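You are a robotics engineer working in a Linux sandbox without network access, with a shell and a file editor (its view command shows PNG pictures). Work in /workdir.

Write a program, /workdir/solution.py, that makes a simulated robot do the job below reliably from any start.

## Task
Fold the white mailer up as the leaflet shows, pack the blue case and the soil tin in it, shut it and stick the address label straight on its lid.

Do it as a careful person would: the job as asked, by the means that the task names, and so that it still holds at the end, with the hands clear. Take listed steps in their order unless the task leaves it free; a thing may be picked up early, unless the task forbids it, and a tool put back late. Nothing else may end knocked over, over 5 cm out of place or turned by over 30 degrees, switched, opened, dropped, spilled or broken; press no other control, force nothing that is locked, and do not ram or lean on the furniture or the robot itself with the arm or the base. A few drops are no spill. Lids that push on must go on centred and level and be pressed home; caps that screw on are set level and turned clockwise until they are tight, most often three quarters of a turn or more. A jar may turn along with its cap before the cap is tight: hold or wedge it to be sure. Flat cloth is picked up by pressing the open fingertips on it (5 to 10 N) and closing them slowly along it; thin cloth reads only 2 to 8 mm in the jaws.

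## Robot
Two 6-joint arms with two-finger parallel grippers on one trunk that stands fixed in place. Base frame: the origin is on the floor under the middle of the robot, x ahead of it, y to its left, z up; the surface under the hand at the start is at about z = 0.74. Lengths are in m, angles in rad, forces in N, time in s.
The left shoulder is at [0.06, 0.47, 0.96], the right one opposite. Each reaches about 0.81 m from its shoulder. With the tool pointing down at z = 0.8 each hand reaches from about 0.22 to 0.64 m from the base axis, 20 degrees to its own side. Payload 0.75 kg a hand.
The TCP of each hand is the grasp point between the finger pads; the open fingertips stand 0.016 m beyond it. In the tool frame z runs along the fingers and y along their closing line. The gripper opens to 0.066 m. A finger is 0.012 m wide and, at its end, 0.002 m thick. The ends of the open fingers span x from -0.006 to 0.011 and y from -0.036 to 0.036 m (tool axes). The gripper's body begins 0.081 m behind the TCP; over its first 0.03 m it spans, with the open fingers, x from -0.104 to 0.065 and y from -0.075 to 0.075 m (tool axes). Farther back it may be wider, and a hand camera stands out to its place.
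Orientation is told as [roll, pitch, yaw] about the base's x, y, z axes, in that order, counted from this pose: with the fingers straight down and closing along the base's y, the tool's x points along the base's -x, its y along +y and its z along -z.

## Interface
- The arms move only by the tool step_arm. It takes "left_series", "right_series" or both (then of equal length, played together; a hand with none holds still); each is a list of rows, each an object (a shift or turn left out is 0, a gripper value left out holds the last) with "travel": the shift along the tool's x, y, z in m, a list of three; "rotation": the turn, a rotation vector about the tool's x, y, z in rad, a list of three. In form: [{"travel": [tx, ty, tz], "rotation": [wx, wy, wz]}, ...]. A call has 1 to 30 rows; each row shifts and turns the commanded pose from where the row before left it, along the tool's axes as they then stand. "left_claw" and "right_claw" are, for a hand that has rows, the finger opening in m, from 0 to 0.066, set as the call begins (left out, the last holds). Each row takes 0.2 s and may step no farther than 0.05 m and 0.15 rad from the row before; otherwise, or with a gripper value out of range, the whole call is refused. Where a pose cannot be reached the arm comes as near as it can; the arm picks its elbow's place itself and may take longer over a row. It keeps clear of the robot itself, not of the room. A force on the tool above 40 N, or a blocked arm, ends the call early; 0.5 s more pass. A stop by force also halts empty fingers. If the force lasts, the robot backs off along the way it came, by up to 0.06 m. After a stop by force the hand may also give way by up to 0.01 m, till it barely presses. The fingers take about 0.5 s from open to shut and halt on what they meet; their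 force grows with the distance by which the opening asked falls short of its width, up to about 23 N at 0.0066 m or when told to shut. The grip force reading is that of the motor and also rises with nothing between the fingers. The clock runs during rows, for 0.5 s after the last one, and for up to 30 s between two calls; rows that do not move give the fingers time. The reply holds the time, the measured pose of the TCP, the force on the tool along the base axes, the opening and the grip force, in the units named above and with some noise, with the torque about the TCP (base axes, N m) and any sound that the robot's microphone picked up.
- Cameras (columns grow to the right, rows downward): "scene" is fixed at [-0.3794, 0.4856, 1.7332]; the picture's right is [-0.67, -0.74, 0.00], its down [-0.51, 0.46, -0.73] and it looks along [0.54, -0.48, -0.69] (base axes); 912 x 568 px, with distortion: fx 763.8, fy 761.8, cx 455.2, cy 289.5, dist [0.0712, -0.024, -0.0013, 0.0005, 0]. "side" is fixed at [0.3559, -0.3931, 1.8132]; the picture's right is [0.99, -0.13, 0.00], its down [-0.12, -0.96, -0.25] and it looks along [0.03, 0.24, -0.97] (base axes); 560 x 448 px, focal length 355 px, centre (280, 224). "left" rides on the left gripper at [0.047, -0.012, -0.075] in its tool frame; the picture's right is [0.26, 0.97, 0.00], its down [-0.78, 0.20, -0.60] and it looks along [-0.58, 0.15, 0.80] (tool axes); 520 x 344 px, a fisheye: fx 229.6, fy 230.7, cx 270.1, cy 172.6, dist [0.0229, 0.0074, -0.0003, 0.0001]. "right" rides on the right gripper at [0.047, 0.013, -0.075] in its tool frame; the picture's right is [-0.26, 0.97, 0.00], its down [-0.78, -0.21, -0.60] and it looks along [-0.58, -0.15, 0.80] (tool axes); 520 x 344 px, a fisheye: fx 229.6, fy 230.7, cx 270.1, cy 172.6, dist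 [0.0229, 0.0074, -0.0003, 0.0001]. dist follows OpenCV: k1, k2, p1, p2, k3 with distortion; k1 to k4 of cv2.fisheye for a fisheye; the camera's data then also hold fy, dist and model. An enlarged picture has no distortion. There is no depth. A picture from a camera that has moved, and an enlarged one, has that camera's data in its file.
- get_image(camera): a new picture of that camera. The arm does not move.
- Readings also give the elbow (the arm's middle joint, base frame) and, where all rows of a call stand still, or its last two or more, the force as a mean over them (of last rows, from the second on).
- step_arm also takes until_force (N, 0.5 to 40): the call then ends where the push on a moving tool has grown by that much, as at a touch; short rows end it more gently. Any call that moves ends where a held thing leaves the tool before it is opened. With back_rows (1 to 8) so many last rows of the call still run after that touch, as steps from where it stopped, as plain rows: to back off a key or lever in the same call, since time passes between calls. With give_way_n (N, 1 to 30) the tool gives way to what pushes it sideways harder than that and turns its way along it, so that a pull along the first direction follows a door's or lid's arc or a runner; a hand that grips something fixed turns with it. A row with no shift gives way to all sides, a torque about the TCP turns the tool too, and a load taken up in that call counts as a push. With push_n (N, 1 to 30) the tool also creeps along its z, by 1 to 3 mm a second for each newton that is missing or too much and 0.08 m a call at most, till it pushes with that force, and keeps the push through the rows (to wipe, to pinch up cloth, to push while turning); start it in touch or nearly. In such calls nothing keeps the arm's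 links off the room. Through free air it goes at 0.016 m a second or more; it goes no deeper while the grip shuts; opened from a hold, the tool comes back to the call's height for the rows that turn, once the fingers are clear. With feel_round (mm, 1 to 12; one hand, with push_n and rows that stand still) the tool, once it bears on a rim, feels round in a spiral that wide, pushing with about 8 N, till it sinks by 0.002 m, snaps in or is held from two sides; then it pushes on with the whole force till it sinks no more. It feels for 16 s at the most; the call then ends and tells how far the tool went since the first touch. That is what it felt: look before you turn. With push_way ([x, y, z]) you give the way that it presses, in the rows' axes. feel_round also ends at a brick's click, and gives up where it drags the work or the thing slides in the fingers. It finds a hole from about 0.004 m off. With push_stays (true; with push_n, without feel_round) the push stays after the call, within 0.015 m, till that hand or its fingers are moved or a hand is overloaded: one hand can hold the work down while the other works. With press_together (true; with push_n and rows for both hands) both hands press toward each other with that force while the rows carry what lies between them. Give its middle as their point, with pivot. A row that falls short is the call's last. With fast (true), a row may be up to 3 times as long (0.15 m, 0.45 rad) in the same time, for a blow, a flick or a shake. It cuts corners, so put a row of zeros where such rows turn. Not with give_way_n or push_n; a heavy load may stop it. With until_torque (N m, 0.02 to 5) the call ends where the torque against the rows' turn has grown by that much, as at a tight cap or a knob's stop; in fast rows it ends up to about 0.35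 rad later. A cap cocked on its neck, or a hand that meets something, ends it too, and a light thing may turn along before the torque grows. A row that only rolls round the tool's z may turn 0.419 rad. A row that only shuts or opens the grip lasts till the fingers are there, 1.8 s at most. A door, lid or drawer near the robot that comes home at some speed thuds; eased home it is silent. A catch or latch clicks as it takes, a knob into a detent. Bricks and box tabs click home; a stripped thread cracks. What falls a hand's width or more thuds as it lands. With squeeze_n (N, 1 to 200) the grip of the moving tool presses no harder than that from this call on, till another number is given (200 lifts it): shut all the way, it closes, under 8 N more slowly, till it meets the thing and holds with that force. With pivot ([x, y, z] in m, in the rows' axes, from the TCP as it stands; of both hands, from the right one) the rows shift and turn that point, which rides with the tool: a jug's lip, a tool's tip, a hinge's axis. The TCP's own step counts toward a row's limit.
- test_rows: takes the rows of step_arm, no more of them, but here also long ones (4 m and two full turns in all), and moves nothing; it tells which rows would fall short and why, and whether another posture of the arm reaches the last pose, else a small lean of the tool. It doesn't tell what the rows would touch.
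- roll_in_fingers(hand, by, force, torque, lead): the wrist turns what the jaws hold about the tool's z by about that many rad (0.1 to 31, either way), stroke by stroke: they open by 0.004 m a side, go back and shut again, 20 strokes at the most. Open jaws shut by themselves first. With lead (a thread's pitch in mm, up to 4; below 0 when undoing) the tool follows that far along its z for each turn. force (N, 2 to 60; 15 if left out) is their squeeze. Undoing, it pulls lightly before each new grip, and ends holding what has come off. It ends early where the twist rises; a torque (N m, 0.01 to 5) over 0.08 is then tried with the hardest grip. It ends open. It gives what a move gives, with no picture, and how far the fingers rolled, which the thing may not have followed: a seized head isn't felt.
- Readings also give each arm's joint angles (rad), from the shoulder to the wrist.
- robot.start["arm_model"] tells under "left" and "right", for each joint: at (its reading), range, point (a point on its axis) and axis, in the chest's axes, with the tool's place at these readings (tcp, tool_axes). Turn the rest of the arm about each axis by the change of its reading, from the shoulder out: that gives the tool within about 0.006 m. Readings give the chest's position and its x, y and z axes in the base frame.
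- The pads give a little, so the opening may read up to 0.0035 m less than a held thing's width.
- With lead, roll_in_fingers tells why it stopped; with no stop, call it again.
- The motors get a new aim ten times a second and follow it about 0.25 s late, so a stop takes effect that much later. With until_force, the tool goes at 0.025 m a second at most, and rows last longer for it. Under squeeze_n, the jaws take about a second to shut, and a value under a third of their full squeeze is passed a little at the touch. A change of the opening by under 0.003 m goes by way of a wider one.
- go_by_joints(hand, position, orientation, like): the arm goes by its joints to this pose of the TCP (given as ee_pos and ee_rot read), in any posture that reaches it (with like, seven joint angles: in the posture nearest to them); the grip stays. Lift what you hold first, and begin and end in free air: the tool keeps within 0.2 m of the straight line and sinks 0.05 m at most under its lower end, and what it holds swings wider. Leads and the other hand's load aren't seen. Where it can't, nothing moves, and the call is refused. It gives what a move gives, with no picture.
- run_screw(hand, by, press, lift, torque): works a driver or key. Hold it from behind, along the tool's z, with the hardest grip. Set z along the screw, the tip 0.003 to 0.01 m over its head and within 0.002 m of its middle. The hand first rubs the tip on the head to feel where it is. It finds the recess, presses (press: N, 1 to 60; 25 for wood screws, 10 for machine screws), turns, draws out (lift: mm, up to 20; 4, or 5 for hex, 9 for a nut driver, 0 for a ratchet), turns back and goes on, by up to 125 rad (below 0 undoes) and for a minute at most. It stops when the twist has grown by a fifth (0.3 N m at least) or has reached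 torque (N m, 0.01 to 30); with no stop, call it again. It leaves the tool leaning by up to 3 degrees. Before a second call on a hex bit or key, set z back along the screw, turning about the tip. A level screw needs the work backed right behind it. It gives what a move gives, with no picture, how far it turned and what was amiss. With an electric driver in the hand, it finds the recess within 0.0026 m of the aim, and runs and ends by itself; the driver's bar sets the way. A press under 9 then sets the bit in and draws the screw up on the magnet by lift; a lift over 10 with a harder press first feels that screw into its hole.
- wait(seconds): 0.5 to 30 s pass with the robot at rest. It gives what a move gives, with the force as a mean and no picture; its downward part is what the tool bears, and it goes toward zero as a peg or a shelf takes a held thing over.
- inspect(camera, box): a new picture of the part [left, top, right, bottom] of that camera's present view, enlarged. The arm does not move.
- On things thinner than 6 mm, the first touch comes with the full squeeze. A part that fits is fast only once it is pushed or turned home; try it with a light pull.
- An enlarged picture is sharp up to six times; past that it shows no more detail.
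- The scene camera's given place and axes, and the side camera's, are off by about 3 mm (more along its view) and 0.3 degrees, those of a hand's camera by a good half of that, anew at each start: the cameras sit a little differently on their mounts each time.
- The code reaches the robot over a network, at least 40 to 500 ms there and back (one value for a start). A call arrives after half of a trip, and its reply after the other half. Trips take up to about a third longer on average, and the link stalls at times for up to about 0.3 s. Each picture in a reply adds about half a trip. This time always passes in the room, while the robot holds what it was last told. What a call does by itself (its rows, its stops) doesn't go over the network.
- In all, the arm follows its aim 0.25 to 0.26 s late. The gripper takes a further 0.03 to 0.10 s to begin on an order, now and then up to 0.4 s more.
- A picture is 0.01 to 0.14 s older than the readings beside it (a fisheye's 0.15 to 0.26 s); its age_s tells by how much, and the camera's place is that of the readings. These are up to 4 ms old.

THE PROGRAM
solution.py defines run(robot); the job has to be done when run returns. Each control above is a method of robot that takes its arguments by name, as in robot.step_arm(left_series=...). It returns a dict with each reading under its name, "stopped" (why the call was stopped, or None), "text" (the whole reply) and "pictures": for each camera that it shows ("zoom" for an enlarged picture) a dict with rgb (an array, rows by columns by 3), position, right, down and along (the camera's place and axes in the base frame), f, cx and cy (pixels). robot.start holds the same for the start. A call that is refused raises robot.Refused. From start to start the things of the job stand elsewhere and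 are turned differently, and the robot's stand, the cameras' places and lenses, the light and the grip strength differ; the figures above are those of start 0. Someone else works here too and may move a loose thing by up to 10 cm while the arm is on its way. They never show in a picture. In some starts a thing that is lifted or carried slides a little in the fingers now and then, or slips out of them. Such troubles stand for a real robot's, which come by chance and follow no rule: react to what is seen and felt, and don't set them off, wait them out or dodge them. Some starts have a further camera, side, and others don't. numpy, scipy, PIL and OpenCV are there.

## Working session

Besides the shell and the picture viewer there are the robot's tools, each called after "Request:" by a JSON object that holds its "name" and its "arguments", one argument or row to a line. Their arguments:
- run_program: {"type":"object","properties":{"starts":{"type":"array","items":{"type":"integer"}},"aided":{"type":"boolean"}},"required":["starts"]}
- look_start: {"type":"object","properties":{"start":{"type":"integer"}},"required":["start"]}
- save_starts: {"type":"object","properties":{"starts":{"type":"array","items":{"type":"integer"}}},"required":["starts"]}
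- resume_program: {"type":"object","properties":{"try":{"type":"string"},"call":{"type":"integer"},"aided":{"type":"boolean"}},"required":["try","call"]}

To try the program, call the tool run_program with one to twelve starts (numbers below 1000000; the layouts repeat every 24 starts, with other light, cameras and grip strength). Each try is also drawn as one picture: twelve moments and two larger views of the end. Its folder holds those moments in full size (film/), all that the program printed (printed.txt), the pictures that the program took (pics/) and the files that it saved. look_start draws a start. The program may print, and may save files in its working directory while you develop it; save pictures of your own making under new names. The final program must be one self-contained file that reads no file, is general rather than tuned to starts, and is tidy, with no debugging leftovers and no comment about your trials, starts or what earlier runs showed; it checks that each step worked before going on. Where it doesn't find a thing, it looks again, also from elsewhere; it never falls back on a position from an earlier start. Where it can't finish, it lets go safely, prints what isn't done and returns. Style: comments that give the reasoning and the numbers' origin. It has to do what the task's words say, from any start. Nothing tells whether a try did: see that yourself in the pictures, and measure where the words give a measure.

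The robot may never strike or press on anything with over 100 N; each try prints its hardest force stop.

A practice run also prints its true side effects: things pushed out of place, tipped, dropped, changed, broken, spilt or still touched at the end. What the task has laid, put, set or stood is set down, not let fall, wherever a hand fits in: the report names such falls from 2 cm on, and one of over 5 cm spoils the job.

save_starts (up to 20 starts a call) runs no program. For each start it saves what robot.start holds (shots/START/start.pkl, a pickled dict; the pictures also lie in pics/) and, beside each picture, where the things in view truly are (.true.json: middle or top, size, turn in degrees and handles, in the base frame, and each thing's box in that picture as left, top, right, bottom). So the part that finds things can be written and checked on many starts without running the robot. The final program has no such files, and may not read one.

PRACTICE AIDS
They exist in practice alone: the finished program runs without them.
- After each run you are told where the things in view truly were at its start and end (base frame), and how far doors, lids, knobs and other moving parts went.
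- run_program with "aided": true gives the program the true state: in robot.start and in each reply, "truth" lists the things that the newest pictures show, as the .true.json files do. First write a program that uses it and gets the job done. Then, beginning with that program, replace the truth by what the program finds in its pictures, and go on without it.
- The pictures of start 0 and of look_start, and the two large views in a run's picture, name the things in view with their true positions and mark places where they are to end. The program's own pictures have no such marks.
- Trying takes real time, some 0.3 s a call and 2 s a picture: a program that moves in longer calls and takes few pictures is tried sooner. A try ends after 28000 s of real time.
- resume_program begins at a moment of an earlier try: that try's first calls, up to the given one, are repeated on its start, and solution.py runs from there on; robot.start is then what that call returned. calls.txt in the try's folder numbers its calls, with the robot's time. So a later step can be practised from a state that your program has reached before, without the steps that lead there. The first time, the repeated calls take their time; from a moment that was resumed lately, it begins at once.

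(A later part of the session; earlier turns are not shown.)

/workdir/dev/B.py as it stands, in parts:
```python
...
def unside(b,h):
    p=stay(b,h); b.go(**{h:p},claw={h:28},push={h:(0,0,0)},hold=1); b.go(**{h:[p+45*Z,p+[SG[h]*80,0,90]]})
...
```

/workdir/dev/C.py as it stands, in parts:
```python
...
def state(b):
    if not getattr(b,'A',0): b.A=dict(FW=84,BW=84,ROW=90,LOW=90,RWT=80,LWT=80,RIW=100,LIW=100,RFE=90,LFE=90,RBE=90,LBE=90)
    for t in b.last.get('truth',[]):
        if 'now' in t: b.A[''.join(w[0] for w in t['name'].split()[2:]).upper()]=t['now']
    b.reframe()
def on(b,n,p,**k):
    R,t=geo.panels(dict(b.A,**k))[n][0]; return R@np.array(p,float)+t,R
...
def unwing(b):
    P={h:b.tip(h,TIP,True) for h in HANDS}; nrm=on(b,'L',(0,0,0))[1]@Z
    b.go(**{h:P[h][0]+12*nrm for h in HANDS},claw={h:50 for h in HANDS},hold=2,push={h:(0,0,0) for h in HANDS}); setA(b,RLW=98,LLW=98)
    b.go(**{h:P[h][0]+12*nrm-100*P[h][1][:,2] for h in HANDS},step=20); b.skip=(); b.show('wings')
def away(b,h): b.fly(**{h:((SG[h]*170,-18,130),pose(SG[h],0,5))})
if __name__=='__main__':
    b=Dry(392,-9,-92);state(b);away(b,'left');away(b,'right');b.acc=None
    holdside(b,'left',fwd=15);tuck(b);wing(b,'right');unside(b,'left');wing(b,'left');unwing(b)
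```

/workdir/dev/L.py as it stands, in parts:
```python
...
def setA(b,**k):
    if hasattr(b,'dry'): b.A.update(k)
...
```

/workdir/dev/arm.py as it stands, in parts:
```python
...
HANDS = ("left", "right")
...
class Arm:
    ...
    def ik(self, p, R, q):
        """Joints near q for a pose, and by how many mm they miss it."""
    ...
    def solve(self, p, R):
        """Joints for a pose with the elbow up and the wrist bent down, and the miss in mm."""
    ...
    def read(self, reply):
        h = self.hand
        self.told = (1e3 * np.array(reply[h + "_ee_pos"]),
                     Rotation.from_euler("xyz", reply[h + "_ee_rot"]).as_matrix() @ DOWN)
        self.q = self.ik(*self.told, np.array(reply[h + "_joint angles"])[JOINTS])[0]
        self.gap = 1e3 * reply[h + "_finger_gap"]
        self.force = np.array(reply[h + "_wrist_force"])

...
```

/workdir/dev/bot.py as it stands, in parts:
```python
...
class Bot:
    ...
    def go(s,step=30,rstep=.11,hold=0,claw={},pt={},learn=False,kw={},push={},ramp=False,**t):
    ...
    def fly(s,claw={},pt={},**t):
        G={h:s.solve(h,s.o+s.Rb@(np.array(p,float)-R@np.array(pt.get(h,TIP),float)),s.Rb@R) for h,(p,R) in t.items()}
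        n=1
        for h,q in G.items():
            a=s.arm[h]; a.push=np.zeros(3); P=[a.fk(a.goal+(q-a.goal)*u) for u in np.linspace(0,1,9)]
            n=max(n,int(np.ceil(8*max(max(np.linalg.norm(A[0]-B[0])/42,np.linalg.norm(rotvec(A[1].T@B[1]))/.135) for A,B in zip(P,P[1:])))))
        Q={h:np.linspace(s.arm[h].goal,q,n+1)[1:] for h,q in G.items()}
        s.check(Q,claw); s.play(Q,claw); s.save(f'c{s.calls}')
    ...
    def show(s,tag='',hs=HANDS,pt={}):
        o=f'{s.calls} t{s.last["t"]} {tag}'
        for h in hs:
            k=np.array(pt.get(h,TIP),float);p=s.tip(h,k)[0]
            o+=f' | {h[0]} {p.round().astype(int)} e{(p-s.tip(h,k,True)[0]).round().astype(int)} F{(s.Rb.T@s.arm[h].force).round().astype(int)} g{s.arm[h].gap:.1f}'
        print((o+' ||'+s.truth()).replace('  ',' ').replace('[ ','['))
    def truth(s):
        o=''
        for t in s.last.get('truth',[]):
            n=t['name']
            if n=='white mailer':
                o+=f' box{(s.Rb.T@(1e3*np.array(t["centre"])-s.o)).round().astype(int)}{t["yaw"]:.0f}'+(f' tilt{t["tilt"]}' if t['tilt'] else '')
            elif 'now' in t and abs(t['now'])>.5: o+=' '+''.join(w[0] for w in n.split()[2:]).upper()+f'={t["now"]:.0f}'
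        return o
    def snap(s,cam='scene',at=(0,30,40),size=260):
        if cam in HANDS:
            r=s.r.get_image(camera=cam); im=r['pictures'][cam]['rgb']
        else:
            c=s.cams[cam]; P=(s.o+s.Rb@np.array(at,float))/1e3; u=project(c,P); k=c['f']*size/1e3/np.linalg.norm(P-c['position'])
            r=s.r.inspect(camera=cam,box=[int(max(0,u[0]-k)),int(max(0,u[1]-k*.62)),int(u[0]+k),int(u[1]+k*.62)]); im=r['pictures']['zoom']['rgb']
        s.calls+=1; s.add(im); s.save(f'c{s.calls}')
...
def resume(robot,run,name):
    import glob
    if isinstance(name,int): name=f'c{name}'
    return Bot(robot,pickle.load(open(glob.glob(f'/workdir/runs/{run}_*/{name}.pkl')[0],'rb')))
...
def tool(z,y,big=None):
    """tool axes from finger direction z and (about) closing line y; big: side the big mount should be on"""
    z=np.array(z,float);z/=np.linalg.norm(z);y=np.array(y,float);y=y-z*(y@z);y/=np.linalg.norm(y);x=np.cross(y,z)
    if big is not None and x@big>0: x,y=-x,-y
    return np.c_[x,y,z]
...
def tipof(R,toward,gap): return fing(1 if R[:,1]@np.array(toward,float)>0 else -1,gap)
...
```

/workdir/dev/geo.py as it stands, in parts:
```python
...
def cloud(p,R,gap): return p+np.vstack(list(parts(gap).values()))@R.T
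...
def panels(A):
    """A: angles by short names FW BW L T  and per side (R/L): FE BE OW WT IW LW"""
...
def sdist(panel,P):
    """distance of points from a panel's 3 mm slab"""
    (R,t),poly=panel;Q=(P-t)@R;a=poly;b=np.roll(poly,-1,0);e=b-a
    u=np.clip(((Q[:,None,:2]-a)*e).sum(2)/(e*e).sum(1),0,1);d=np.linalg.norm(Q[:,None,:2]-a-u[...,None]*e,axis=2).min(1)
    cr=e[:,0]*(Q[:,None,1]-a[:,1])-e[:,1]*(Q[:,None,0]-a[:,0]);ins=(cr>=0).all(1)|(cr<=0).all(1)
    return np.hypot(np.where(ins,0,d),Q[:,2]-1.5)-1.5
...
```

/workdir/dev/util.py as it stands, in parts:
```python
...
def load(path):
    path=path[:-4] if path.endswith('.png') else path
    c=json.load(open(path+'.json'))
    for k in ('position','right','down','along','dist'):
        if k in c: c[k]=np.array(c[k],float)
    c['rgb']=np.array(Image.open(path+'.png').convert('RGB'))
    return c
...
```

Request:
{"name": "resume_program", "arguments": {
  "try": "059_start14",
  "call": 191,
  "aided": true
}}

```text
start 14: the program ran to its end; ended at 465 s after 47 calls; force stops 0; side effects: none; picture: runs/060_start14/film.png
truly, at the start (base frame, m): white mailer middle [0.324, 0.005, 0.741], turned -89.0 degrees; blue case middle [0.468, -0.297, 0.757], turned 19.0 degrees; white mailer inside top [0.328, 0.005, 0.743], turned -89.0 degrees; soil tin middle [0.494, -0.37, 0.757], turned 19.0 degrees; address label middle [0.312, 0.359, 0.815], turned -76.0 degrees; white mailer left outer wall middle [0.322, 0.127, 0.741], turned to -0.0 degrees (shut 90.0, open 0.0); white mailer left back ear middle [0.409, 0.122, 0.741], turned to 0.0 degrees (shut 90.0, open 0.0); white mailer back wall middle [0.412, 0.006, 0.741], turned to -0.0 degrees (shut 90.0, open 0.0); white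 mailer left wall top middle [0.322, 0.16, 0.741], turned to 0.0 degrees (shut 90.0, open 0.0); white mailer left front ear middle [0.235, 0.12, 0.741], turned to -0.0 degrees (shut 90.0, open 0.0); white mailer front wall middle [0.236, 0.003, 0.741], turned to 0.0 degrees (shut 90.0, open 0.0); white mailer left inner wall middle [0.321, 0.191, 0.741], turned to 0.0 degrees (shut 90.0, open 0.0); white mailer left lid wing middle [0.498, 0.111, 0.741], turned to 0.0 degrees (shut 90.0, open 0.0); white mailer lid middle [0.498, 0.007, 0.741], turned to -0.0 degrees (shut 90.0, open 0.0); white mailer right outer wall middle [0.325, -0.118, 0.741], turned to -0.0 degrees (shut 90.0, open 0.0); white mailer right back ear middle [0.412, -0.11, 0.741], turned to 0.0 degrees (shut 90.0, open 0.0)
truly, at the end (base frame, m): white mailer middle [0.327, -0.012, 0.741], turned -86.0 degrees; blue case middle [0.468, -0.297, 0.757], turned 19.0 degrees; white mailer inside top [0.331, -0.012, 0.743], turned -86.0 degrees; soil tin middle [0.494, -0.37, 0.757], turned 19.0 degrees; address label middle [0.312, 0.359, 0.815], turned -76.0 degrees; white mailer left lid wing middle [0.387, 0.096, 0.858], turned to 1.4 degrees (shut 90.0, open 0.0); white mailer right lid wing middle [0.398, -0.11, 0.858], turned to 11.9 degrees (shut 90.0, open 0.0); white mailer lid middle [0.395, -0.007, 0.857], turned to 0.4 degrees (shut 90.0, open 0.0); white mailer tuck flap middle [0.38, -0.009, 0.931], turned to 52.4 degrees (shut 90.0, open 0.0); white mailer left back ear middle [0.356, 0.08, 0.771], turned to 89.5 degrees (shut 90.0, open 0.0); white mailer right wall top middle [0.333, -0.102, 0.8], turned to 79.5 degrees (shut 90.0, open 0.0); white mailer right back ear middle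 [0.369, -0.1, 0.771], turned to 89.5 degrees (shut 90.0, open 0.0); white mailer left wall top middle [0.321, 0.078, 0.8], turned to 80.1 degrees (shut 90.0, open 0.0); white mailer right outer wall middle [0.334, -0.106, 0.771], turned to 89.6 degrees (shut 90.0, open 0.0); white mailer right inner wall middle [0.333, -0.099, 0.772], turned to 99.6 degrees (shut 90.0, open 0.0); white mailer left outer wall middle [0.32, 0.081, 0.771], turned to 89.6 degrees (shut 90.0, open 0.0)
truly, parts that move: white mailer left outer wall turns from 90 (shut) to 0 (open) degrees: -0 at the start, -0 to 90.4 on the way, 89.6 at the end; white mailer left back ear turns from 90 (shut) to 0 (open) degrees: 0 at the start, 0 to 90.9 on the way, 89.5 at the end; white mailer back wall turns from 90 (shut) to 0 (open) degrees: -0 at the start, -0 to 85.3 on the way, 85.2 at the end; white mailer left wall top turns from 90 (shut) to 0 (open) degrees: 0 at the start, 0 to 81.1 on the way, 80.1 at the end; white mailer left front ear turns from 90 (shut) to 0 (open) degrees: -0 at the start, -0 to 90.6 on the way, 89.5 at the end; white mailer front wall turns from 90 (shut) to 0 (open) degrees: 0 at the start, 0 to 83.8 on the way, 83.8 at the end; white mailer left inner wall turns from 90 (shut) to 0 (open) degrees: 0 at the start, 0 to 110.9 on the way, 99.1 at the end; white mailer left lid wing turns from 90 (shut) to 0 (open) degrees: 0 at the start, 0 to 1.6 on the way, 1.4 at the end
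12 FW=84 RBE=90 RWT=80
220 t435.7 vee | l [-92 -19 38] e[-2 0 0] F[-1 -1 12] g8.6 | r [59 67 121] e[11 18 3] F[3 4 2] g35.4 || box[-1 -1 3]-92 tilt1 LFE=90 LWT=81 LIW=99 LOW=90 RLW=22 LBE=90 L=12 FW=84 RBE=90 RWT=80
221 t436.7 vee | l [-92 -19 38] e[-2 0 0] F[-1 -1 13] g8.6 | r [57 69 120] e[12 16 3] F[4 2 1] g23.9 || box[-1 -2 3]-93 tilt1 LFE=90 LWT=81 LIW=99 LOW=90 RLW=22 LBE=90 L=11 FW=84 RBE=90 RWT=80
222 t440.6 squeezed | l [-91 -19 38] e[-2 0 0] F[0 -1 14] g8.6 | r [50 77 110] e[8 7 -5] F[2 -1 2] g0.0 || box[-1 -2 2]-93 LFE=90 LWT=81 LIW=99 LOW=90 RLW=17 LBE=90 L=7 FW=84 RBE=90 TF=52 RWT=80
227 t448.9 at | l [-121  76 113] e[3 -3 -1] F[-1 -3 2] g65.5 || box[0 0 1]-96 RLW=12 L=1 TF=52 RBE=90 BW=85 RWT=80 LBE=90 RIW=100 ROW=90 LWT=80
228 t450.6 sweep | l [-120  47 115] e[0 0 -2] F[1 4 -2] g65.5 | r [45 87 109] e[3 2 -6] F[0 -1 1] g0.0 || box[7 -12  1]-90 LLW=2 RLW=12 L=1 TF=52 RBE=90 BW=85 RWT=80 LBE=90 RIW=100 LWT=80 ROW=90
229 t452.1 sweep | l [-103  32 115] e[1 0 -2] F[1 4 -2] g65.5 | r [45 87 108] e[3 2 -7] F[2 -2 0] g0.0 || box[15 -22  1]-84 LLW=2 RLW=12 L=1 TF=52 RBE=90 BW=85 RWT=80 LBE=90 LWT=80 RIW=100 ROW=90
230 t453.5 sweep | l [-84 24 117] e[0 -1 -1] F[-1 -3 0] g65.5 | r [45 87 108] e[3 2 -7] F[1 -2 1] g0.0 || box[20 -28  1]-81 LLW=2 RLW=12 L=1 TF=52 RBE=90 BW=85 RWT=80 LBE=90 LWT=80 RIW=100 ROW=90
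231 t455.4 sweep | l [-53 36 117] e[0 -1 0] F[-2 -4 2] g65.5 | r [45 87 108] e[3 1 -7] F[1 -1 1] g0.0 || box[20 -29  1]-80 RLW=12 LLW=2 L=1 TF=52 RBE=90 BW=85 RWT=80 LBE=90 RIW=100 ROW=90 LWT=80
232 t456.4 vee | l [-50 39 113] e[0 -1 -4] F[2 3 -2] g49.4 | r [45 87 108] e[3 1 -7] F[0 -1 0] g0.0 || box[20 -29  1]-80 RLW=12 L=1 LLW=2 TF=52 RBE=90 BW=85 RWT=80 LBE=90 RIW=100 LWT=80 ROW=90
233 t457.4 vee | l [-49 43 113] e[-1 0 -3] F[2 4 -2] g35.6 | r [45 87 108] e[3 1 -7] F[0 -1 1] g0.0 || box[20 -29  1]-80 RLW=12 L=1 LLW=2 TF=52 RBE=90 BW=85 RWT=80 LBE=90 LWT=80 RIW=100 ROW=90
234 t458.5 vee | l [-45 48 115] e[0 0 -2] F[0 -1 0] g23.4 | r [45 87 108] e[3 1 -7] F[1 0 0] g0.0 || box[20 -29  1]-80 RLW=12 L=1 LLW=2 TF=52 RBE=90 BW=85 RWT=80 LBE=90 LWT=80 RIW=100 ROW=90
235 t462.4 squeezed | l [-47 59 98] e[-5 -5 -18] F[-1 -3 0] g0.0 | r [45 87 108] e[3 1 -7] F[1 0 1] g0.0 || box[20 -29  1]-80 RLW=12 L=1 LLW=2 BW=85 RBE=90 TF=52 LBE=90 RWT=80 LWT=80 RIW=100 ROW=90
237 t465.2 wings | l [-133  55 156] e[0 0 -2] F[1 4 -2] g49.9 | r [134 91 163] e[2 6 5] F[-1 2 -2] g49.9 || box[15 -52  1]-86 LLW=1 RLW=12 TF=52 LBE=90 RWT=80 RBE=90 LWT=80 ROW=90 RIW=100 LOW=90
```

```bash
cd /workdir; cat runs/060_start14/printed.txt | head -26 | sed -E 's/ [LR](FE|BE|OW|IW)=[0-9]+//g'
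```

```text
   >> heard: click, click
194 t391.1 press | l [-88 -19 62] e[0 -1 2] F[-3 -2 16] g4.2 || box[0 0 2]-92 RWT=80 LWT=81 FW=84
198 t396.4 holds | l [-90 -18 39] e[0 0 1] F[0 0 15] g8.6 || box[0 0 2]-92 RWT=80 LWT=81 FW=84
203 t409.5 at | r [48 85 221] e[-2 3 10] F[1 -2 2] g40.6 || box[0 0 1]-92 LWT=81 FW=84 BW=84
204 t411.0 gripped | r [48 87 221] e[-2 5 10] F[-2 3 4] g1.8 || box[0 0 1]-92 LWT=81 FW=84 L=-1 BW=84
205 t412.6 tw | l [-90 -18 39] e[0 0 1] F[0 0 14] g8.6 | r [48 64 219] e[-2 1 11] F[0 1 0] g2.3 || box[0 0 1]-92 LWT=81 TF=24 FW=84 L=1 BW=84
206 t414.2 tw | l [-90 -18 39] e[0 0 1] F[1 -1 14] g8.6 | r [48 48 204] e[-2 0 9] F[1 -2 2] g2.6 || box[0 0 2]-92 LWT=81 TF=56 FW=84 L=-2 BW=84
207 t415.7 tw | l [-90 -18 39] e[0 0 1] F[-1 -2 14] g8.6 | r [46 38 183] e[-4 -2 6] F[0 -1 0] g2.3 || box[0 0 2]-92 tilt1 LWT=81 TF=87 L=-2 FW=84 BW=84
208 t417.1 tw | l [-90 -18 39] e[0 0 1] F[0 0 13] g8.6 | r [46 39 168] e[-4 -2 4] F[1 -5 0] g2.6 || box[0 0 3]-92 tilt1 LWT=81 TF=106 L=-3 FW=84 RWT=80
211 t422.1 tucked | l [-91 -18 39] e[-1 0 1] F[0 -1 14] g8.6 | r [121 51 202] e[1 4 6] F[-1 2 -2] g23.9 || box[0 1 1]-92 LWT=81 FW=84 BW=84 TF=53 L=-1
214 t427.2 at | r [121 86 121] e[-3 2 8] F[2 -3 2] g65.8 || box[0 0 1]-92 LWT=81 FW=84 BW=84 L=-1
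215 t428.8 sweep | l [-91 -19 39] e[-1 0 1] F[-1 -1 14] g8.6 | r [122 62 122] e[3 9 5] F[0 5 -2] g65.5 || box[0 -1 3]-92 tilt1 LWT=81 RLW=11 FW=84 RWT=80 BW=84
216 t430.3 sweep | l [-91 -19 38] e[-1 0 0] F[-1 -1 16] g8.6 | r [113 51 125] e[8 14 6] F[2 5 -2] g65.3 || box[0 -1 4]-92 tilt2 LWT=81 RLW=23 FW=84 RWT=80 BW=84
217 t431.7 sweep | l [-92 -19 38] e[-2 0 0] F[-4 -2 17] g8.6 | r [95 53 130] e[11 21 10] F[6 0 2] g65.3 || box[0 -1 6]-92 tilt3 LWT=81 RLW=29 FW=84 RWT=80 L=11
218 t433.5 sweep | l [-92 -19 38] e[-2 0 0] F[-1 -1 15] g8.6 | r [67 65 129] e[13 22 10] F[7 0 3] g65.3 || box[0 -1 5]-92 tilt2 LWT=81 RLW=23 L=12 FW=84 RWT=80
219 t434.7 vee | l [-92 -19 38] e[-2 0 0] F[0 -1 14] g8.6 | r [62 66 125] e[12 20 6] F[4 4 2] g49.9 || box[-1 -1 3]-92 tilt1 LWT=81 RLW=23 L=12 FW=84 RWT=80
220 t435.7 vee | l [-92 -19 38] e[-2 0 0] F[-1 -1 12] g8.6 | r [59 67 121] e[11 18 3] F[3 4 2] g35.4 || box[-1 -1 3]-92 tilt1 LWT=81 RLW=22 L=12 FW=84 RWT=80
221 t436.7 vee | l [-92 -19 38] e[-2 0 0] F[-1 -1 13] g8.6 | r [57 69 120] e[12 16 3] F[4 2 1] g23.9 || box[-1 -2 3]-93 tilt1 LWT=81 RLW=22 L=11 FW=84 RWT=80
222 t440.6 squeezed | l [-91 -19 38] e[-2 0 0] F[0 -1 14] g8.6 | r [50 77 110] e[8 7 -5] F[2 -1 2] g0.0 || box[-1 -2 2]-93 LWT=81 RLW=17 L=7 FW=84 TF=52 RWT=80
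227 t448.9 at | l [-121  76 113] e[3 -3 -1] F[-1 -3 2] g65.5 || box[0 0 1]-96 RLW=12 L=1 TF=52 BW=85 RWT=80 LWT=80
228 t450.6 sweep | l [-120  47 115] e[0 0 -2] F[1 4 -2] g65.5 | r [45 87 109] e[3 2 -6] F[0 -1 1] g0.0 || box[7 -12  1]-90 LLW=2 RLW=12 L=1 TF=52 BW=85 RWT=80 LWT=80
229 t452.1 sweep | l [-103  32 115] e[1 0 -2] F[1 4 -2] g65.5 | r [45 87 108] e[3 2 -7] F[2 -2 0] g0.0 || box[15 -22  1]-84 LLW=2 RLW=12 L=1 TF=52 BW=85 RWT=80 LWT=80
230 t453.5 sweep | l [-84 24 117] e[0 -1 -1] F[-1 -3 0] g65.5 | r [45 87 108] e[3 2 -7] F[1 -2 1] g0.0 || box[20 -28  1]-81 LLW=2 RLW=12 L=1 TF=52 BW=85 RWT=80 LWT=80
231 t455.4 sweep | l [-53 36 117] e[0 -1 0] F[-2 -4 2] g65.5 | r [45 87 108] e[3 1 -7] F[1 -1 1] g0.0 || box[20 -29  1]-80 RLW=12 LLW=2 L=1 TF=52 BW=85 RWT=80 LWT=80
232 t456.4 vee | l [-50 39 113] e[0 -1 -4] F[2 3 -2] g49.4 | r [45 87 108] e[3 1 -7] F[0 -1 0] g0.0 || box[20 -29  1]-80 RLW=12 L=1 LLW=2 TF=52 BW=85 RWT=80 LWT=80
233 t457.4 vee | l [-49 43 113] e[-1 0 -3] F[2 4 -2] g35.6 | r [45 87 108] e[3 1 -7] F[0 -1 1] g0.0 || box[20 -29  1]-80 RLW=12 L=1 LLW=2 TF=52 BW=85 RWT=80 LWT=80
```

View /workdir/snap.png

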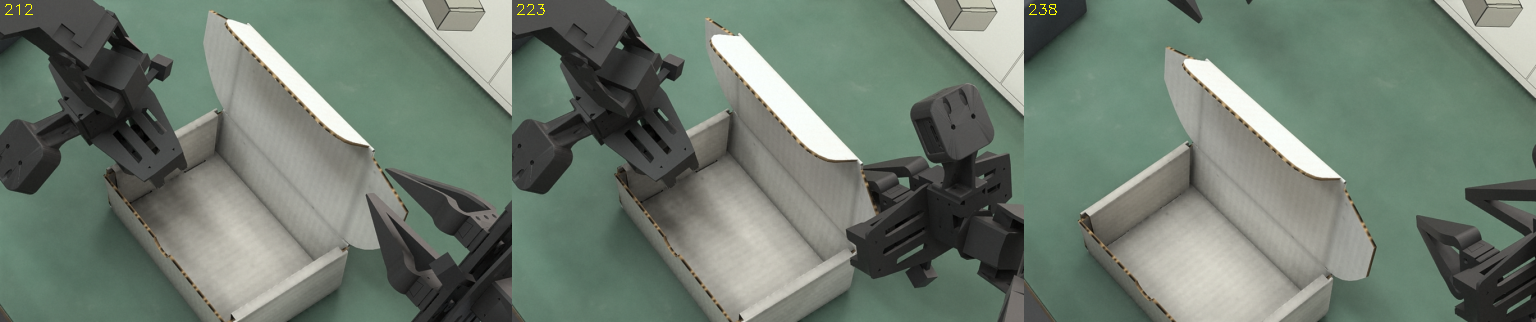

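```bash
cd /workdir/dev; python - <<'E'
from bot import *
import glob
for c in list(range(200,228)):
    f=f'/workdir/runs/060_start14/c{c}.pkl'
    if not os.path.exists(f): continue
    s=pickle.load(open(f,'rb')); h='right' if c<224 else 'left'; a=s['arm'][h]
    print(c,h[0],'q',np.degrees(a.q).round().astype(int),'q-goal',((a.q-a.goal)*1e3).round().astype(int),'q-cmd',((a.q-a.ik(*a.aim,a.q)[0])*1e3).round().astype(int),'F',a.force)
E
```

```text
200 r q [  47   18  100   -8   58 -131] q-goal [-7 -9 -5 -6 -6  7] q-cmd [ -1   2 -12 -10  -9  11] F [ 2.8  2.1 -1.1]
202 r q [ 19  35 102 102  77  46] q-goal [ -4 -11  -7   4   3  -4] q-cmd [  2 -21 -14   0   0  -8] F [-0.4  0.3  1.2]
203 r q [ 27  38  94 107  71  48] q-goal [  0  -7 -18   1   4   1] q-cmd [ -6 -17  -6  -3   7  -3] F [-2.4 -0.9  1.8]
204 r q [ 27  38  95 108  71  48] q-goal [  2  -6 -12  21  -1   2] q-cmd [ -4 -16 -19  17   2   6] F [2.8 1.8 3.9]
205 r q [ 28  36  99 109  72  16] q-goal [  2 -11 -11   3   7  17] q-cmd [ -4   0 -18  -1   4  21] F [1.5 0.  0.4]
206 r q [ 29  37 102 110  72 -18] q-goal [  3  -9 -12  -3   6  16] q-cmd [ -3 -19 -19  -7   3  20] F [-2.  -1.3  2. ]
207 r q [ 30  38 104 111  73 -50] q-goal [  8 -10  -5  -4  -1  20] q-cmd [  2 -20 -12  -8  -4  24] F [-1.5 -0.2 -0.2]
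208 r q [ 30  41 103 112  73 -72] q-goal [ 8 -5 -8 -4 -2 10] q-cmd [ 14 -15   4  -8  -5  14] F [-5.3 -0.9  0.1]
209 r q [ 29  37 102 110  72 -19] q-goal [  2  -4 -11  -4   0  -4] q-cmd [ 8  7  1  0  3 -8] F [-0.5  1.5  0. ]
210 r q [ 28  37 103 111  72 -19] q-goal [-4 -3 -8 12  0  1] q-cmd [  2 -13 -15   8   3  -3] F [0.2 0.6 0.6]
211 r q [ 20  33 110 105  79 -21] q-goal [-3 -9 -3 13  1 -4] q-cmd [  3   2 -10  17  -2   0] F [ 2.1  1.  -2.3]
212 r q [ 20  33 110 105  79 -21] q-goal [-3 -9 -3 13  1 -4] q-cmd [  3   2 -10  17  -2   0] F [ 2.1  1.  -2.3]
213 r q [  12   42   90   74   68 -120] q-goal [ -4  -5 -17  11  11   3] q-cmd [  2 -15  -5  15  14   7] F [-4.1 -0.2  1.3]
214 r q [  18   43   88   77   63 -119] q-goal [  3 -11  -5  11   1 -13] q-cmd [ -3 -21   7   7   4 -17] F [-3.5 -1.4  1.7]
215 r q [  19   39   95   80   61 -122] q-goal [-12  -4 -13   4  -1   4] q-cmd [-18   7 -20   0   2   8] F [ 4.7 -0.1 -2.2]
216 r q [  21   37   98   82   59 -123] q-goal [-26  -8  -9   4  -4   3] q-cmd [-32   3 -16   0  -1   7] F [ 5.4 -1.8 -2. ]
217 r q [  23   37   97   84   57 -122] q-goal [-40  -7 -21   2   2   4] q-cmd [-46 -17  -9  -2   5   0] F [-0.1 -6.   2.4]
218 r q [  26   40   90   83   55 -118] q-goal [-41 -13 -16  -3  -4  -2] q-cmd [-47 -23  -4   1  -1  -6] F [-0.5 -6.5  2.6]
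219 r q [  27   40   91   85   55 -118] q-goal [-37  -8  -6  11  -7  -5] q-cmd [-43 -18 -13   7  -4  -1] F [ 4.  -3.7  2.2]
220 r q [  27   40   92   85   54 -119] q-goal [-33  -2  -8   6  -8  -5] q-cmd [-39 -12 -15  10  -5  -1] F [ 4.4 -2.8  1.7]
221 r q [  28   40   92   85   54 -119] q-goal [-34  -1  -6   1   1  -9] q-cmd [-40 -11 -13   5  -2 -13] F [ 2.1 -4.4  1.3]
222 r q [  29   41   90   82   54 -118] q-goal [-17   4  -7 -33  -8  -6] q-cmd [-23 -22  -5   7   1 -10] F [-0.9 -2.4  2. ]
223 r q [  29   41   90   82   54 -118] q-goal [-17   4  -7 -33  -8  -6] q-cmd [-23 -22  -5   7   1 -10] F [-0.9 -2.4  2. ]
224 l q [  55   36   91  -14   44 -112] q-goal [-1 12 -9 -3  5  1] q-cmd [-7  2  3  1  8  5] F [-1.5  2.2 -0.1]
225 l q [  48   16  105  -10   48 -122] q-goal [-5  0  0 11 -1 -9] q-cmd [ 1 11 -7  7  2 -5] F [ 2.5 -2.4 -0.4]
226 l q [  13   45   82   77   70 -116] q-goal [ 0  6 -5  4  8  1] q-cmd [ 6 -4  7  0  5 -3] F [-4.4  1.2  0.9]
227 l q [  19   46   81   79   65 -114] q-goal [ 6  5 -1  4  4 -2] q-cmd [ 0 -5 11  0  7 -6] F [-3.1  1.7  1.5]
```

```bash
cd /workdir
cat >> dev/C.py <<'E'
WN={'right':'RLW','left':'LLW'}
def wgrip(b,h,t,back=0,l=35,r=31,u=78):
    s=SG[h];n=WN[h];p,R=on(b,n,(s*(82.5+r),117+u,1.5),**{n:t})
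    R=R@tool(-Y*np.cos(np.radians(l))-s*X*np.sin(np.radians(l)),Z,-s*X); return p-back*R[:,2],R
def wtwist(b,to=115,rest=60):
    b.skip=('RLW','LLW')
    b.fly(**{h:wgrip(b,h,0,60) for h in HANDS},claw={h:40 for h in HANDS}); b.go(**{h:wgrip(b,h,0) for h in HANDS},step=20); b.show('at')
    b.go(**{h:wgrip(b,h,0) for h in HANDS},claw={h:0 for h in HANDS},hold=3); b.show('gripped')
    for h in ('right','left'):
        for T in ((15,30,45),(60,75,90),(100,to)):
            b.go(**{h:[wgrip(b,h,t) for t in T]},step=12,rstep=.14,hold=10*(T[-1]==to)); b.show('tw')
        b.go(**{h:[wgrip(b,h,t) for t in np.linspace(to,rest,5)[1:]]},rstep=.14); setA(b,**{WN[h]:rest})
    b.go(**{h:wgrip(b,h,rest) for h in HANDS},claw={h:24 for h in HANDS},hold=1); b.go(**{h:wgrip(b,h,rest,60) for h in HANDS}); b.skip=(); b.show('twisted')
def wvee(b,r=42,u=60,tilt=35,dwell=3,rest=60):
    b.skip=('RLW','LLW','L'); Rl=on(b,'L',(0,0,0))[1]; nrm=Rl@Z
    R={h:Rl@tool(-SG[h]*X*np.cos(np.radians(tilt))-Y*np.sin(np.radians(tilt)),Z,Y) for h in HANDS}
    def W(h,t,off=0): return on(b,WN[h],(SG[h]*(82.5+r),117+u,-off),**{WN[h]:t})[0]
    def F(h,t,f): return f*on(b,WN[h],(0,0,0),**{WN[h]:t})[1]@Z
    K=lambda g:{h:tipof(R[h],nrm,g) for h in HANDS}; k=K(66)
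    b.fly(**{h:(W(h,rest)+SG[h]*45*X+15*Z,R[h]) for h in HANDS},claw={h:66 for h in HANDS},pt=k)
    b.go(**{h:W(h,rest)+SG[h]*10*X for h in HANDS},pt=k); b.show('at',pt=k)
    for T in ((rest,75,90),(105,120),(135,)):
        b.go(**{h:[W(h,t) for t in T] for h in HANDS},pt=k,step=8,push={h:F(h,T[-1],4.5*(T[-1]-55)/80)*[1,.3,0] for h in HANDS},ramp=True); b.show('sweep',pt=k)
    for g,t,f in((50,140,3),(36,145,2),(24,155,1)):
        k=K(g); b.go(**{h:W(h,t) for h in HANDS},pt=k,claw={h:g for h in HANDS},hold=1,push={h:-SG[h]*f*X for h in HANDS},ramp=True); b.show('vee',pt=k)
    b.go(**{h:on(b,'L',(SG[h]*42,117+u,4.5))[0] for h in HANDS},claw={h:0 for h in HANDS},hold=5*dwell,push={h:(0,0,0) for h in HANDS}); b.show('squeezed')
    unwing(b)
E
python - <<'E'
s=open('/workdir/dev/C.py').read()
i=s.index("if __name__"); j=s.index("WN={")
s=s[:i]+s[j:]+"""if __name__=='__main__':
    b=Dry(392,-9,-92);state(b);away(b,'left');away(b,'right');b.acc=None;b.A['TF']=53
    wtwist(b);wvee(b)
"""
open('/workdir/dev/C.py','w').write(s)
s=open('/workdir/dev/bot.py').read()
s=s.replace("elif 'now' in t and abs(t['now'])>.5:","elif 'now' in t and abs(t['now'])>.5 and not any(k in n for k in getattr(s,'mute',())):")
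open('/workdir/dev/bot.py','w').write(s)
E
cd dev; python C.py
cat > ../solution.py <<'E'
from sys import path; path.insert(0,'/workdir/dev')
from C import *
def run(robot):
    b=resume(robot,'060',211); state(b); b.skip=(); b.mute=('ear','outer','inner','top','front')
    unside(b,'left'); state(b); b.A['L']=0
    wtwist(b); state(b); b.snap(at=(0,30,100),size=220); wvee(b); b.snap(at=(0,30,100),size=220)
E
```

```text
at hh=99 el=77 w5=56 w6=130 x=248 | 
gripped hh=99 el=78 w5=56 w6=79 x=390 | 
tw hh=99 el=91 w5=28 w6=72 x=335 | 
tw hh=99 el=87 w5=28 w6=73 x=303 | r fp-TF -0
tw hh=81 el=65 w5=57 w6=92 x=303 | r fp-TF -1, r fm-TF -0, r rail-TF 2
tw hh=88 el=72 w5=31 w6=87 x=303 | r fp-TF -1, r fm-TF 4
tw hh=55 el=82 w5=30 w6=68 x=309 | l fm-TF -0
tw hh=25 el=60 w5=57 w6=87 x=309 | l fm-TF -1, l fp-TF -0, l rail-TF 2
twisted hh=24 el=67 w5=31 w6=83 x=289 | l fp-TF 4, l fm-TF -1
at hh=99 el=90 w5=39 w6=112 x=303 | 
sweep hh=99 el=88 w5=51 w6=111 x=377 | 
sweep hh=99 el=84 w5=50 w6=108 x=378 | 
sweep hh=99 el=81 w5=50 w6=105 x=386 | 
vee hh=96 el=82 w5=50 w6=104 x=384 | 
vee hh=91 el=83 w5=49 w6=105 x=380 | 
vee hh=83 el=82 w5=49 w6=104 x=381 | 
squeezed hh=77 el=81 w5=49 w6=103 x=384 | l fp-TF 0, l fm-TF -1, r fp-TF -1, r fm-TF 0
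wings hh=77 el=84 w5=48 w6=105 x=372 | 
```

```bash
cd /workdir/dev; python - <<'E'
from C import *
b=Dry(392,-9,-92);state(b);b.A['TF']=53
for l,r,u in((35,31,78),(35,38,76),(42,36,74),(50,36,72),(58,36,68),(65,34,62)):
    o=''
    for t in (80,90,100,110,120):
        p,R=wgrip(b,'right',t,0,l,r,u); pn=geo.panels(dict(b.A,RLW=t)); C=geo.cloud(p-R@TIP,R,3)
        q,m=b.arm['right'].solve(b.o+b.Rb@(p-R@TIP),b.Rb@R)
        o+=f' | {t}: {min(geo.sdist(pn[n],C).min() for n in ("TF","L","RWT")):.0f} q4 {np.degrees(q[3]):.0f} q5 {np.degrees(q[4]):.0f}'
    print(l,r,u,o)
E
```

```text
35 31 78  | 80: 4 q4 -28 q5 44 | 90: -0 q4 -31 q5 52 | 100: -1 q4 -31 q5 61 | 110: -1 q4 -31 q5 71 | 120: -1 q4 -30 q5 81
35 38 76  | 80: 11 q4 -29 q5 44 | 90: 7 q4 -31 q5 52 | 100: 1 q4 -32 q5 61 | 110: -1 q4 -31 q5 71 | 120: -1 q4 -30 q5 81
42 36 74  | 80: 17 q4 -42 q5 39 | 90: 14 q4 -42 q5 49 | 100: 9 q4 -41 q5 59 | 110: 2 q4 -39 q5 70 | 120: -1 q4 -37 q5 81
50 36 72  | 80: 28 q4 -61 q5 37 | 90: 24 q4 -56 q5 48 | 100: 19 q4 -52 q5 59 | 110: 13 q4 -48 q5 70 | 120: 0 q4 -45 q5 82
58 36 68  | 80: 31 q4 -79 q5 39 | 90: 31 q4 -69 q5 50 | 100: 30 q4 -62 q5 61 | 110: 25 q4 -56 q5 72 | 120: 12 q4 -52 q5 84
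65 34 62  | 80: 30 q4 -93 q5 43 | 90: 30 q4 -80 q5 53 | 100: 29 q4 -71 q5 63 | 110: 27 q4 -64 q5 74 | 120: 24 q4 -59 q5 85
```

```bash
cd /workdir/dev; python - <<'E'
from C import *
b=Dry(392,-9,-92);state(b);b.A['TF']=53
for l,r,u in((58,40,72),(65,40,66),(72,40,62),(80,40,62),(90,40,66)):
    o=''
    for t in (0,30,60,120,135,145,155):
        p,R=wgrip(b,'right',t,0,l,r,u); pn=geo.panels(dict(b.A,RLW=t)); C=geo.cloud(p-R@TIP,R,3)
        q,m=b.arm['right'].solve(b.o+b.Rb@(p-R@TIP),b.Rb@R)
        d,n=min((geo.sdist(pn[n],C).min(),n) for n in ("TF","L","RWT","LLW","LWT","FW"))
        o+=f' | {t}: {d:.0f}{n} {np.degrees(q[3:]).round().astype(int)}'
    print(l,r,u,o)
E
```

```text
58 40 72  | 0: 34L [  75   56 -114] | 30: 34L [ 112   26 -126] | 60: 35L [-117   19  135] | 120: 11TF [-52  84 109] | 135: -1TF [-50 107 102] | 145: -1TF [-48 116 106] | 155: -1TF [-42 120 115]
65 40 66  | 0: 35L [  84   60 -124] | 30: 35L [ 131   34 -145] | 60: 35L [-136   29  155] | 120: 26TF [-58  86 113] | 135: 6TF [-57 109 102] | 145: -1TF [-54 117 106] | 155: -1TF [-49 121 114]
72 40 62  | 0: 36L [  92   65 -132] | 30: 36L [ 141   45 -156] | 60: 36L [-144   40  165] | 120: 30L [-64  89 116] | 135: 19TF [-63 110 102] | 145: 4L [-60 119 106] | 155: -1L [-55 122 112]
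80 40 62  | 0: 36L [  99   71 -139] | 30: 37L [ 147   57 -162] | 60: 37L [-148   53  170] | 120: 26FW [-71  92 119] | 135: 24L [-89 119  61] | 145: 7L [-67 120 105] | 155: -1L [-64 123 109]
90 40 66  | 0: 38L [ 107   80 -145] | 30: 38L [ 151   72 -167] | 60: 36RWT [-151   69  174] | 120: 14FW [-79  97 121] | 135: 16FW [-100  113   52] | 145: 10L [-77 122 102] | 155: -1L [-76 125 104]
```

```bash
cd /workdir/dev; sed -i 's/l=35,r=31,u=78/l=41,r=37,u=75/; s/def wtwist(b,to=115,rest=60)/def wtwist(b,to=108,rest=58)/; s/def wvee(b,r=42,u=60,tilt=35,dwell=3,rest=60)/def wvee(b,r=42,u=58,tilt=25,dwell=3,rest=58)/' C.py; python C.py
```

```text
at hh=99 el=83 w5=54 w6=131 x=248 | 
gripped hh=99 el=83 w5=54 w6=89 x=388 | 
tw hh=99 el=96 w5=17 w6=83 x=317 | 
tw hh=99 el=92 w5=18 w6=83 x=277 | 
tw hh=99 el=75 w5=55 w6=94 x=277 | r fp-TF 3
tw hh=99 el=82 w5=20 w6=91 x=277 | 
tw hh=66 el=88 w5=19 w6=78 x=283 | 
tw hh=32 el=71 w5=54 w6=90 x=283 | l fm-TF 3
twisted hh=43 el=78 w5=20 w6=86 x=265 | 
at hh=99 el=93 w5=29 w6=125 x=277 | 
sweep hh=99 el=92 w5=56 w6=125 x=375 | 
sweep hh=99 el=88 w5=55 w6=123 x=376 | 
sweep hh=99 el=85 w5=54 w6=120 x=384 | 
vee hh=98 el=86 w5=54 w6=120 x=382 | 
vee hh=93 el=87 w5=54 w6=120 x=378 | 
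vee hh=85 el=86 w5=53 w6=120 x=379 | 
squeezed hh=79 el=85 w5=53 w6=119 x=382 | 
wings hh=79 el=88 w5=53 w6=121 x=370 | 
```

Request:
{"name": "resume_program", "arguments": {
  "try": "060_start14",
  "call": 211,
  "aided": true
}}

```text
start 14: the program ran to its end; ended at 473 s after 28 calls; force stops 0; side effects: none; picture: runs/061_start14/film.png
truly, at the start (base frame, m): white mailer middle [0.324, 0.005, 0.741], turned -89.0 degrees; blue case middle [0.468, -0.297, 0.757], turned 19.0 degrees; white mailer inside top [0.328, 0.005, 0.743], turned -89.0 degrees; soil tin middle [0.494, -0.37, 0.757], turned 19.0 degrees; address label middle [0.312, 0.359, 0.815], turned -76.0 degrees; white mailer left outer wall middle [0.322, 0.127, 0.741], turned to -0.0 degrees (shut 90.0, open 0.0); white mailer left back ear middle [0.409, 0.122, 0.741], turned to 0.0 degrees (shut 90.0, open 0.0); white mailer back wall middle [0.412, 0.006, 0.741], turned to -0.0 degrees (shut 90.0, open 0.0); white mailer left wall top middle [0.322, 0.16, 0.741], turned to 0.0 degrees (shut 90.0, open 0.0); white mailer left front ear middle [0.235, 0.12, 0.741], turned to -0.0 degrees (shut 90.0, open 0.0); white mailer front wall middle [0.236, 0.003, 0.741], turned to 0.0 degrees (shut 90.0, open 0.0); white mailer left inner wall middle [0.321, 0.191, 0.741], turned to 0.0 degrees (shut 90.0, open 0.0); white mailer left lid wing middle [0.498, 0.111, 0.741], turned to 0.0 degrees (shut 90.0, open 0.0); white mailer lid middle [0.498, 0.007, 0.741], turned to -0.0 degrees (shut 90.0, open 0.0); white mailer right outer wall middle [0.325, -0.118, 0.741], turned to -0.0 degrees (shut 90.0, open 0.0); white mailer right back ear middle [0.412, -0.11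, 0.741], turned to 0.0 degrees (shut 90.0, open 0.0)
truly, at the end (base frame, m): white mailer middle [0.397, -0.016, 0.741], turned -89.0 degrees; blue case middle [0.468, -0.297, 0.757], turned 19.0 degrees; white mailer inside top [0.401, -0.015, 0.743], turned -89.0 degrees; soil tin middle [0.494, -0.37, 0.757], turned 19.0 degrees; address label middle [0.312, 0.359, 0.815], turned -76.0 degrees; white mailer left lid wing middle [0.456, 0.085, 0.859], turned to 33.6 degrees (shut 90.0, open 0.0); white mailer right lid wing middle [0.458, -0.115, 0.859], turned to 33.4 degrees (shut 90.0, open 0.0); white mailer left wall top middle [0.396, 0.075, 0.8], turned to 80.0 degrees (shut 90.0, open 0.0); white mailer right wall top middle [0.398, -0.106, 0.8], turned to 79.5 degrees (shut 90.0, open 0.0); white mailer tuck flap middle [0.455, -0.015, 0.93], turned to 53.0 degrees (shut 90.0, open 0.0); white mailer left back ear middle [0.432, 0.075, 0.772], turned to 89.5 degrees (shut 90.0, open 0.0); white mailer lid middle [0.468, -0.015, 0.856], turned to 1.1 degrees (shut 90.0, open 0.0); white mailer right back ear middle [0.434, -0.105, 0.772], turned to 89.5 degrees (shut 90.0, open 0.0); white mailer left outer wall middle [0.396, 0.078, 0.771], turned to 89.5 degrees (shut 90.0, open 0.0); white mailer left inner wall middle [0.396, 0.071, 0.772], turned to 99.2 degrees (shut 90.0, open 0.0); white mailer right outer wall middle [0.398, -0.109, 0.771], turned to 89.5 degrees (shut 90.0, open 0.0)
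truly, parts that move: white mailer left outer wall turns from 90 (shut) to 0 (open) degrees: -0 at the start, -0 to 90.4 on the way, 89.5 at the end; white mailer left back ear turns from 90 (shut) to 0 (open) degrees: 0 at the start, 0 to 90.9 on the way, 89.5 at the end; white mailer back wall turns from 90 (shut) to 0 (open) degrees: -0 at the start, -0 to 83.7 on the way, 83.5 at the end; white mailer left wall top turns from 90 (shut) to 0 (open) degrees: 0 at the start, 0 to 81.1 on the way, 80 at the end; white mailer left front ear turns from 90 (shut) to 0 (open) degrees: -0 at the start, -0 to 90.6 on the way, 89.5 at the end; white mailer front wall turns from 90 (shut) to 0 (open) degrees: 0 at the start, 0 to 83.8 on the way, 83.8 at the end; white mailer left inner wall turns from 90 (shut) to 0 (open) degrees: 0 at the start, 0 to 102.2 on the way, 99.2 at the end; white mailer left lid wing turns from 90 (shut) to 0 (open) degrees: 0 at the start, -0.9 to 106.7 on the way, 33.6 at the end
 4 10] F[2 -3 0] g40.0 || box[0 0 1]-92 L=-1 TF=53
216 t432.0 gripped | l [-119  74 135] e[1 0 1] F[1 4 1] g1.8 | r [117 78 143] e[-2 4 10] F[1 2 6] g1.8 || box[0 1 2]-92 RLW=-1 TF=53
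217 t434.0 tw | l [-118  74 135] e[1 0 1] F[1 5 1] g1.8 | r [109 51 146] e[0 3 10] F[-3 3 1] g1.8 || box[-1 -1 2]-92 RLW=42 TF=53
218 t435.8 tw | l [-119  74 135] e[1 0 1] F[1 4 0] g1.8 | r [83 42 147] e[1 5 9] F[3 -2 1] g1.8 || box[0 -2 3]-92 tilt2 RLW=89 TF=53 L=2
219 t439.1 tw | l [-119  73 135] e[1 0 1] F[0 2 0] g1.8 | r [71 44 147] e[0 5 10] F[4 -2 2] g2.1 || box[-1 -1 3]-92 tilt1 RLW=108 TF=53 L=1
221 t443.2 tw | l [-107  48 139] e[1 0 2] F[2 3 0] g1.8 | r [102 48 147] e[0 5 10] F[-4 2 1] g1.8 || box[2 -3 4]-90 tilt2 LLW=42 RLW=58 TF=53 L=2
222 t445.1 tw | l [-82 38 140] e[1 1 3] F[-3 -2 1] g1.8 | r [103 48 147] e[1 6 10] F[-3 1 0] g1.8 || box[3 -2 3]-90 tilt1 LLW=88 RLW=59 TF=53 L=1
223 t448.4 tw | l [-71 40 140] e[1 2 3] F[-5 -2 2] g1.8 | r [103 48 147] e[1 6 10] F[-2 1 0] g1.8 || box[3 -1 3]-91 tilt1 LLW=107 RLW=59 TF=53 L=1
226 t452.8 twisted | l [-123  15 185] e[0 1 -1] F[3 2 0] g23.9 | r [123 17 191] e[0 3 5] F[-2 2 -1] g23.9 || box[5 0 1]-90 LLW=55 RLW=58 TF=53 L=1
229 t458.2 at | l [-114  35 122] e[2 -1 1] F[-2 -3 2] g66.0 | r [114 42 129] e[-2 5 9] F[1 -3 0] g65.8 || box[0 0 1]-90 LLW=55 RLW=58 L=1
230 t460.0 sweep | l [-81 30 124] e[3 1 3] F[-3 -3 1] g66.0 | r [83 36 130] e[-1 6 9] F[3 -3 1] g65.8 || box[2 -2 2]-90 LLW=99 RLW=96 L=1 TF=53
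231 t461.4 sweep | l [-57 30 125] e[6 -4 4] F[-1 -4 1] g66.0 | r [57 38 132] e[-6 4 12] F[1 -3 1] g65.8 || box[-10 16  1]-90 RLW=75 LLW=74 TF=53 BW=84
232 t462.7 sweep | l [-47 37 125] e[6 -4 5] F[-3 -4 1] g66.0 | r [46 45 132] e[-7 4 12] F[2 -3 1] g65.8 || box[-10 16  1]-90 RLW=61 LLW=61 TF=53 BW=84
233 t463.7 vee | l [-49 42 120] e[3 -1 0] F[2 3 -3] g49.9 | r [44 44 127] e[-7 0 8] F[-2 4 -2] g49.9 || box[-10 16  1]-89 RLW=60 LLW=61 TF=53 BW=84
234 t464.8 vee | l [-44 44 118] e[5 -2 -1] F[2 4 -1] g36.1 | r [46 49 126] e[-3 3 7] F[-3 3 -2] g35.9 || box[-6 8 1]-89 RLW=52 LLW=56 TF=53 BW=84
235 t466.4 vee | l [-43 54 122] e[2 2 3] F[0 0 -2] g24.4 | r [44 54 124] e[-1 2 5] F[0 0 0] g24.2 || box[-5 3 2]-91 RLW=33 LLW=40 TF=53 BW=84
236 t470.3 squeezed | l [-45 75 120] e[-3 7 3] F[-6 -3 5] g1.8 | r [48 78 122] e[6 10 5] F[6 -2 0] g1.8 || box[2 4 2]-90 tilt1 LLW=10 RLW=10 L=2 TF=53 BW=84
238 t473.2 wings | l [-131  61 159] e[1 1 -2] F[1 3 -1] g49.9 | r [133 67 167] e[0 6 7] F[-1 4 -2] g49.9 || box[2 4 1]-89 LLW=34 RLW=33 TF=53 L=1
```

```bash
cd /workdir; python - <<'E'
s=open('/workdir/dev/C.py').read()
i=s.index("def wvee"); j=s.index("if __name__")
s=s[:i]+'''def wvee(b,r=30,u=62,tilt=25,dwell=3,rest=58,yaw=12):
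    b.skip=('RLW','LLW','L'); Rl=on(b,'L',(0,0,0))[1]; nrm=Rl@Z
    RR=lambda h,yaw:Rl@ry(SG[h]*-yaw)@tool(-SG[h]*X*np.cos(np.radians(tilt))-Y*np.sin(np.radians(tilt)),Z,Y)
    R={h:RR(h,yaw) for h in HANDS}
    def W(h,t,off=0): return on(b,WN[h],(SG[h]*(82.5+r),117+u,-off),**{WN[h]:t})[0]
    K=lambda g:{h:tipof(R[h],nrm,g) for h in HANDS}; k=K(42)
    if hasattr(b,'dry'): print([(h,b.Rb.T@b.Rb@R[h][:,2]) for h in HANDS])
    b.fly(**{h:(W(h,rest)+SG[h]*45*X+15*Z,R[h]) for h in HANDS},claw={h:42 for h in HANDS},pt=k)
    b.go(**{h:W(h,rest)+SG[h]*10*X for h in HANDS},pt=k); b.show('at',pt=k)
    for T in ((rest,75,90),(105,),(120,)):
        b.go(**{h:[W(h,t) for t in T] for h in HANDS},pt=k,step=8,push={h:-SG[h]*X*6*(T[-1]-55)/80 for h in HANDS},ramp=True); b.show('sweep',pt=k)
    for g,t,f in((30,130,5),(22,142,3)):
        k=K(g); b.go(**{h:(W(h,t),RR(h,yaw/2)) for h in HANDS},pt=k,claw={h:g for h in HANDS},hold=1,push={h:-SG[h]*f*X for h in HANDS},ramp=True); b.show('vee',pt=k)
    b.go(**{h:(on(b,'L',(SG[h]*52,117+u,4.5))[0],RR(h,0)) for h in HANDS},claw={h:0 for h in HANDS},hold=5*dwell,push={h:(0,0,0) for h in HANDS}); b.show('squeezed')
    unwing(b)
'''+s[j:]
open('/workdir/dev/C.py','w').write(s)
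E
cd dev; python C.py | tail -9
cat > ../solution.py <<'E'
from sys import path; path.insert(0,'/workdir/dev')
from C import *
def run(robot):
    b=resume(robot,'061',226); state(b); b.skip=()
    wvee(b); b.snap(at=(0,30,100),size=220)
E
```

```text
[('left', array([ 0.9,  0.1, -0.4])), ('right', array([-0.9,  0.1, -0.4]))]
at hh=99 el=104 w5=28 w6=129 x=277 | 
sweep hh=99 el=102 w5=46 w6=129 x=354 | 
sweep hh=99 el=101 w5=45 w6=128 x=355 | 
sweep hh=99 el=99 w5=45 w6=127 x=358 | 
vee hh=99 el=95 w5=49 w6=124 x=366 | 
vee hh=99 el=94 w5=49 w6=123 x=366 | 
squeezed hh=99 el=86 w5=54 w6=119 x=382 | 
wings hh=99 el=90 w5=53 w6=121 x=370 | 
```

```bash
cd /workdir/dev; sed -i 's/ry(SG\[h\]\*-yaw)/ry(SG[h]*yaw)/' C.py; python C.py | tail -9
```

```text
[('left', array([ 0.9, -0.2, -0.4])), ('right', array([-0.9, -0.2, -0.4]))]
at hh=99 el=81 w5=29 w6=121 x=277 | 
sweep hh=99 el=79 w5=67 w6=120 x=395 | 
sweep hh=99 el=78 w5=67 w6=118 x=396 | 
sweep hh=99 el=76 w5=66 w6=117 x=399 | 
vee hh=99 el=83 w5=60 w6=119 x=386 | 
vee hh=99 el=83 w5=60 w6=119 x=386 | 
squeezed hh=99 el=86 w5=54 w6=119 x=382 | 
wings hh=99 el=90 w5=53 w6=121 x=370 | 
```

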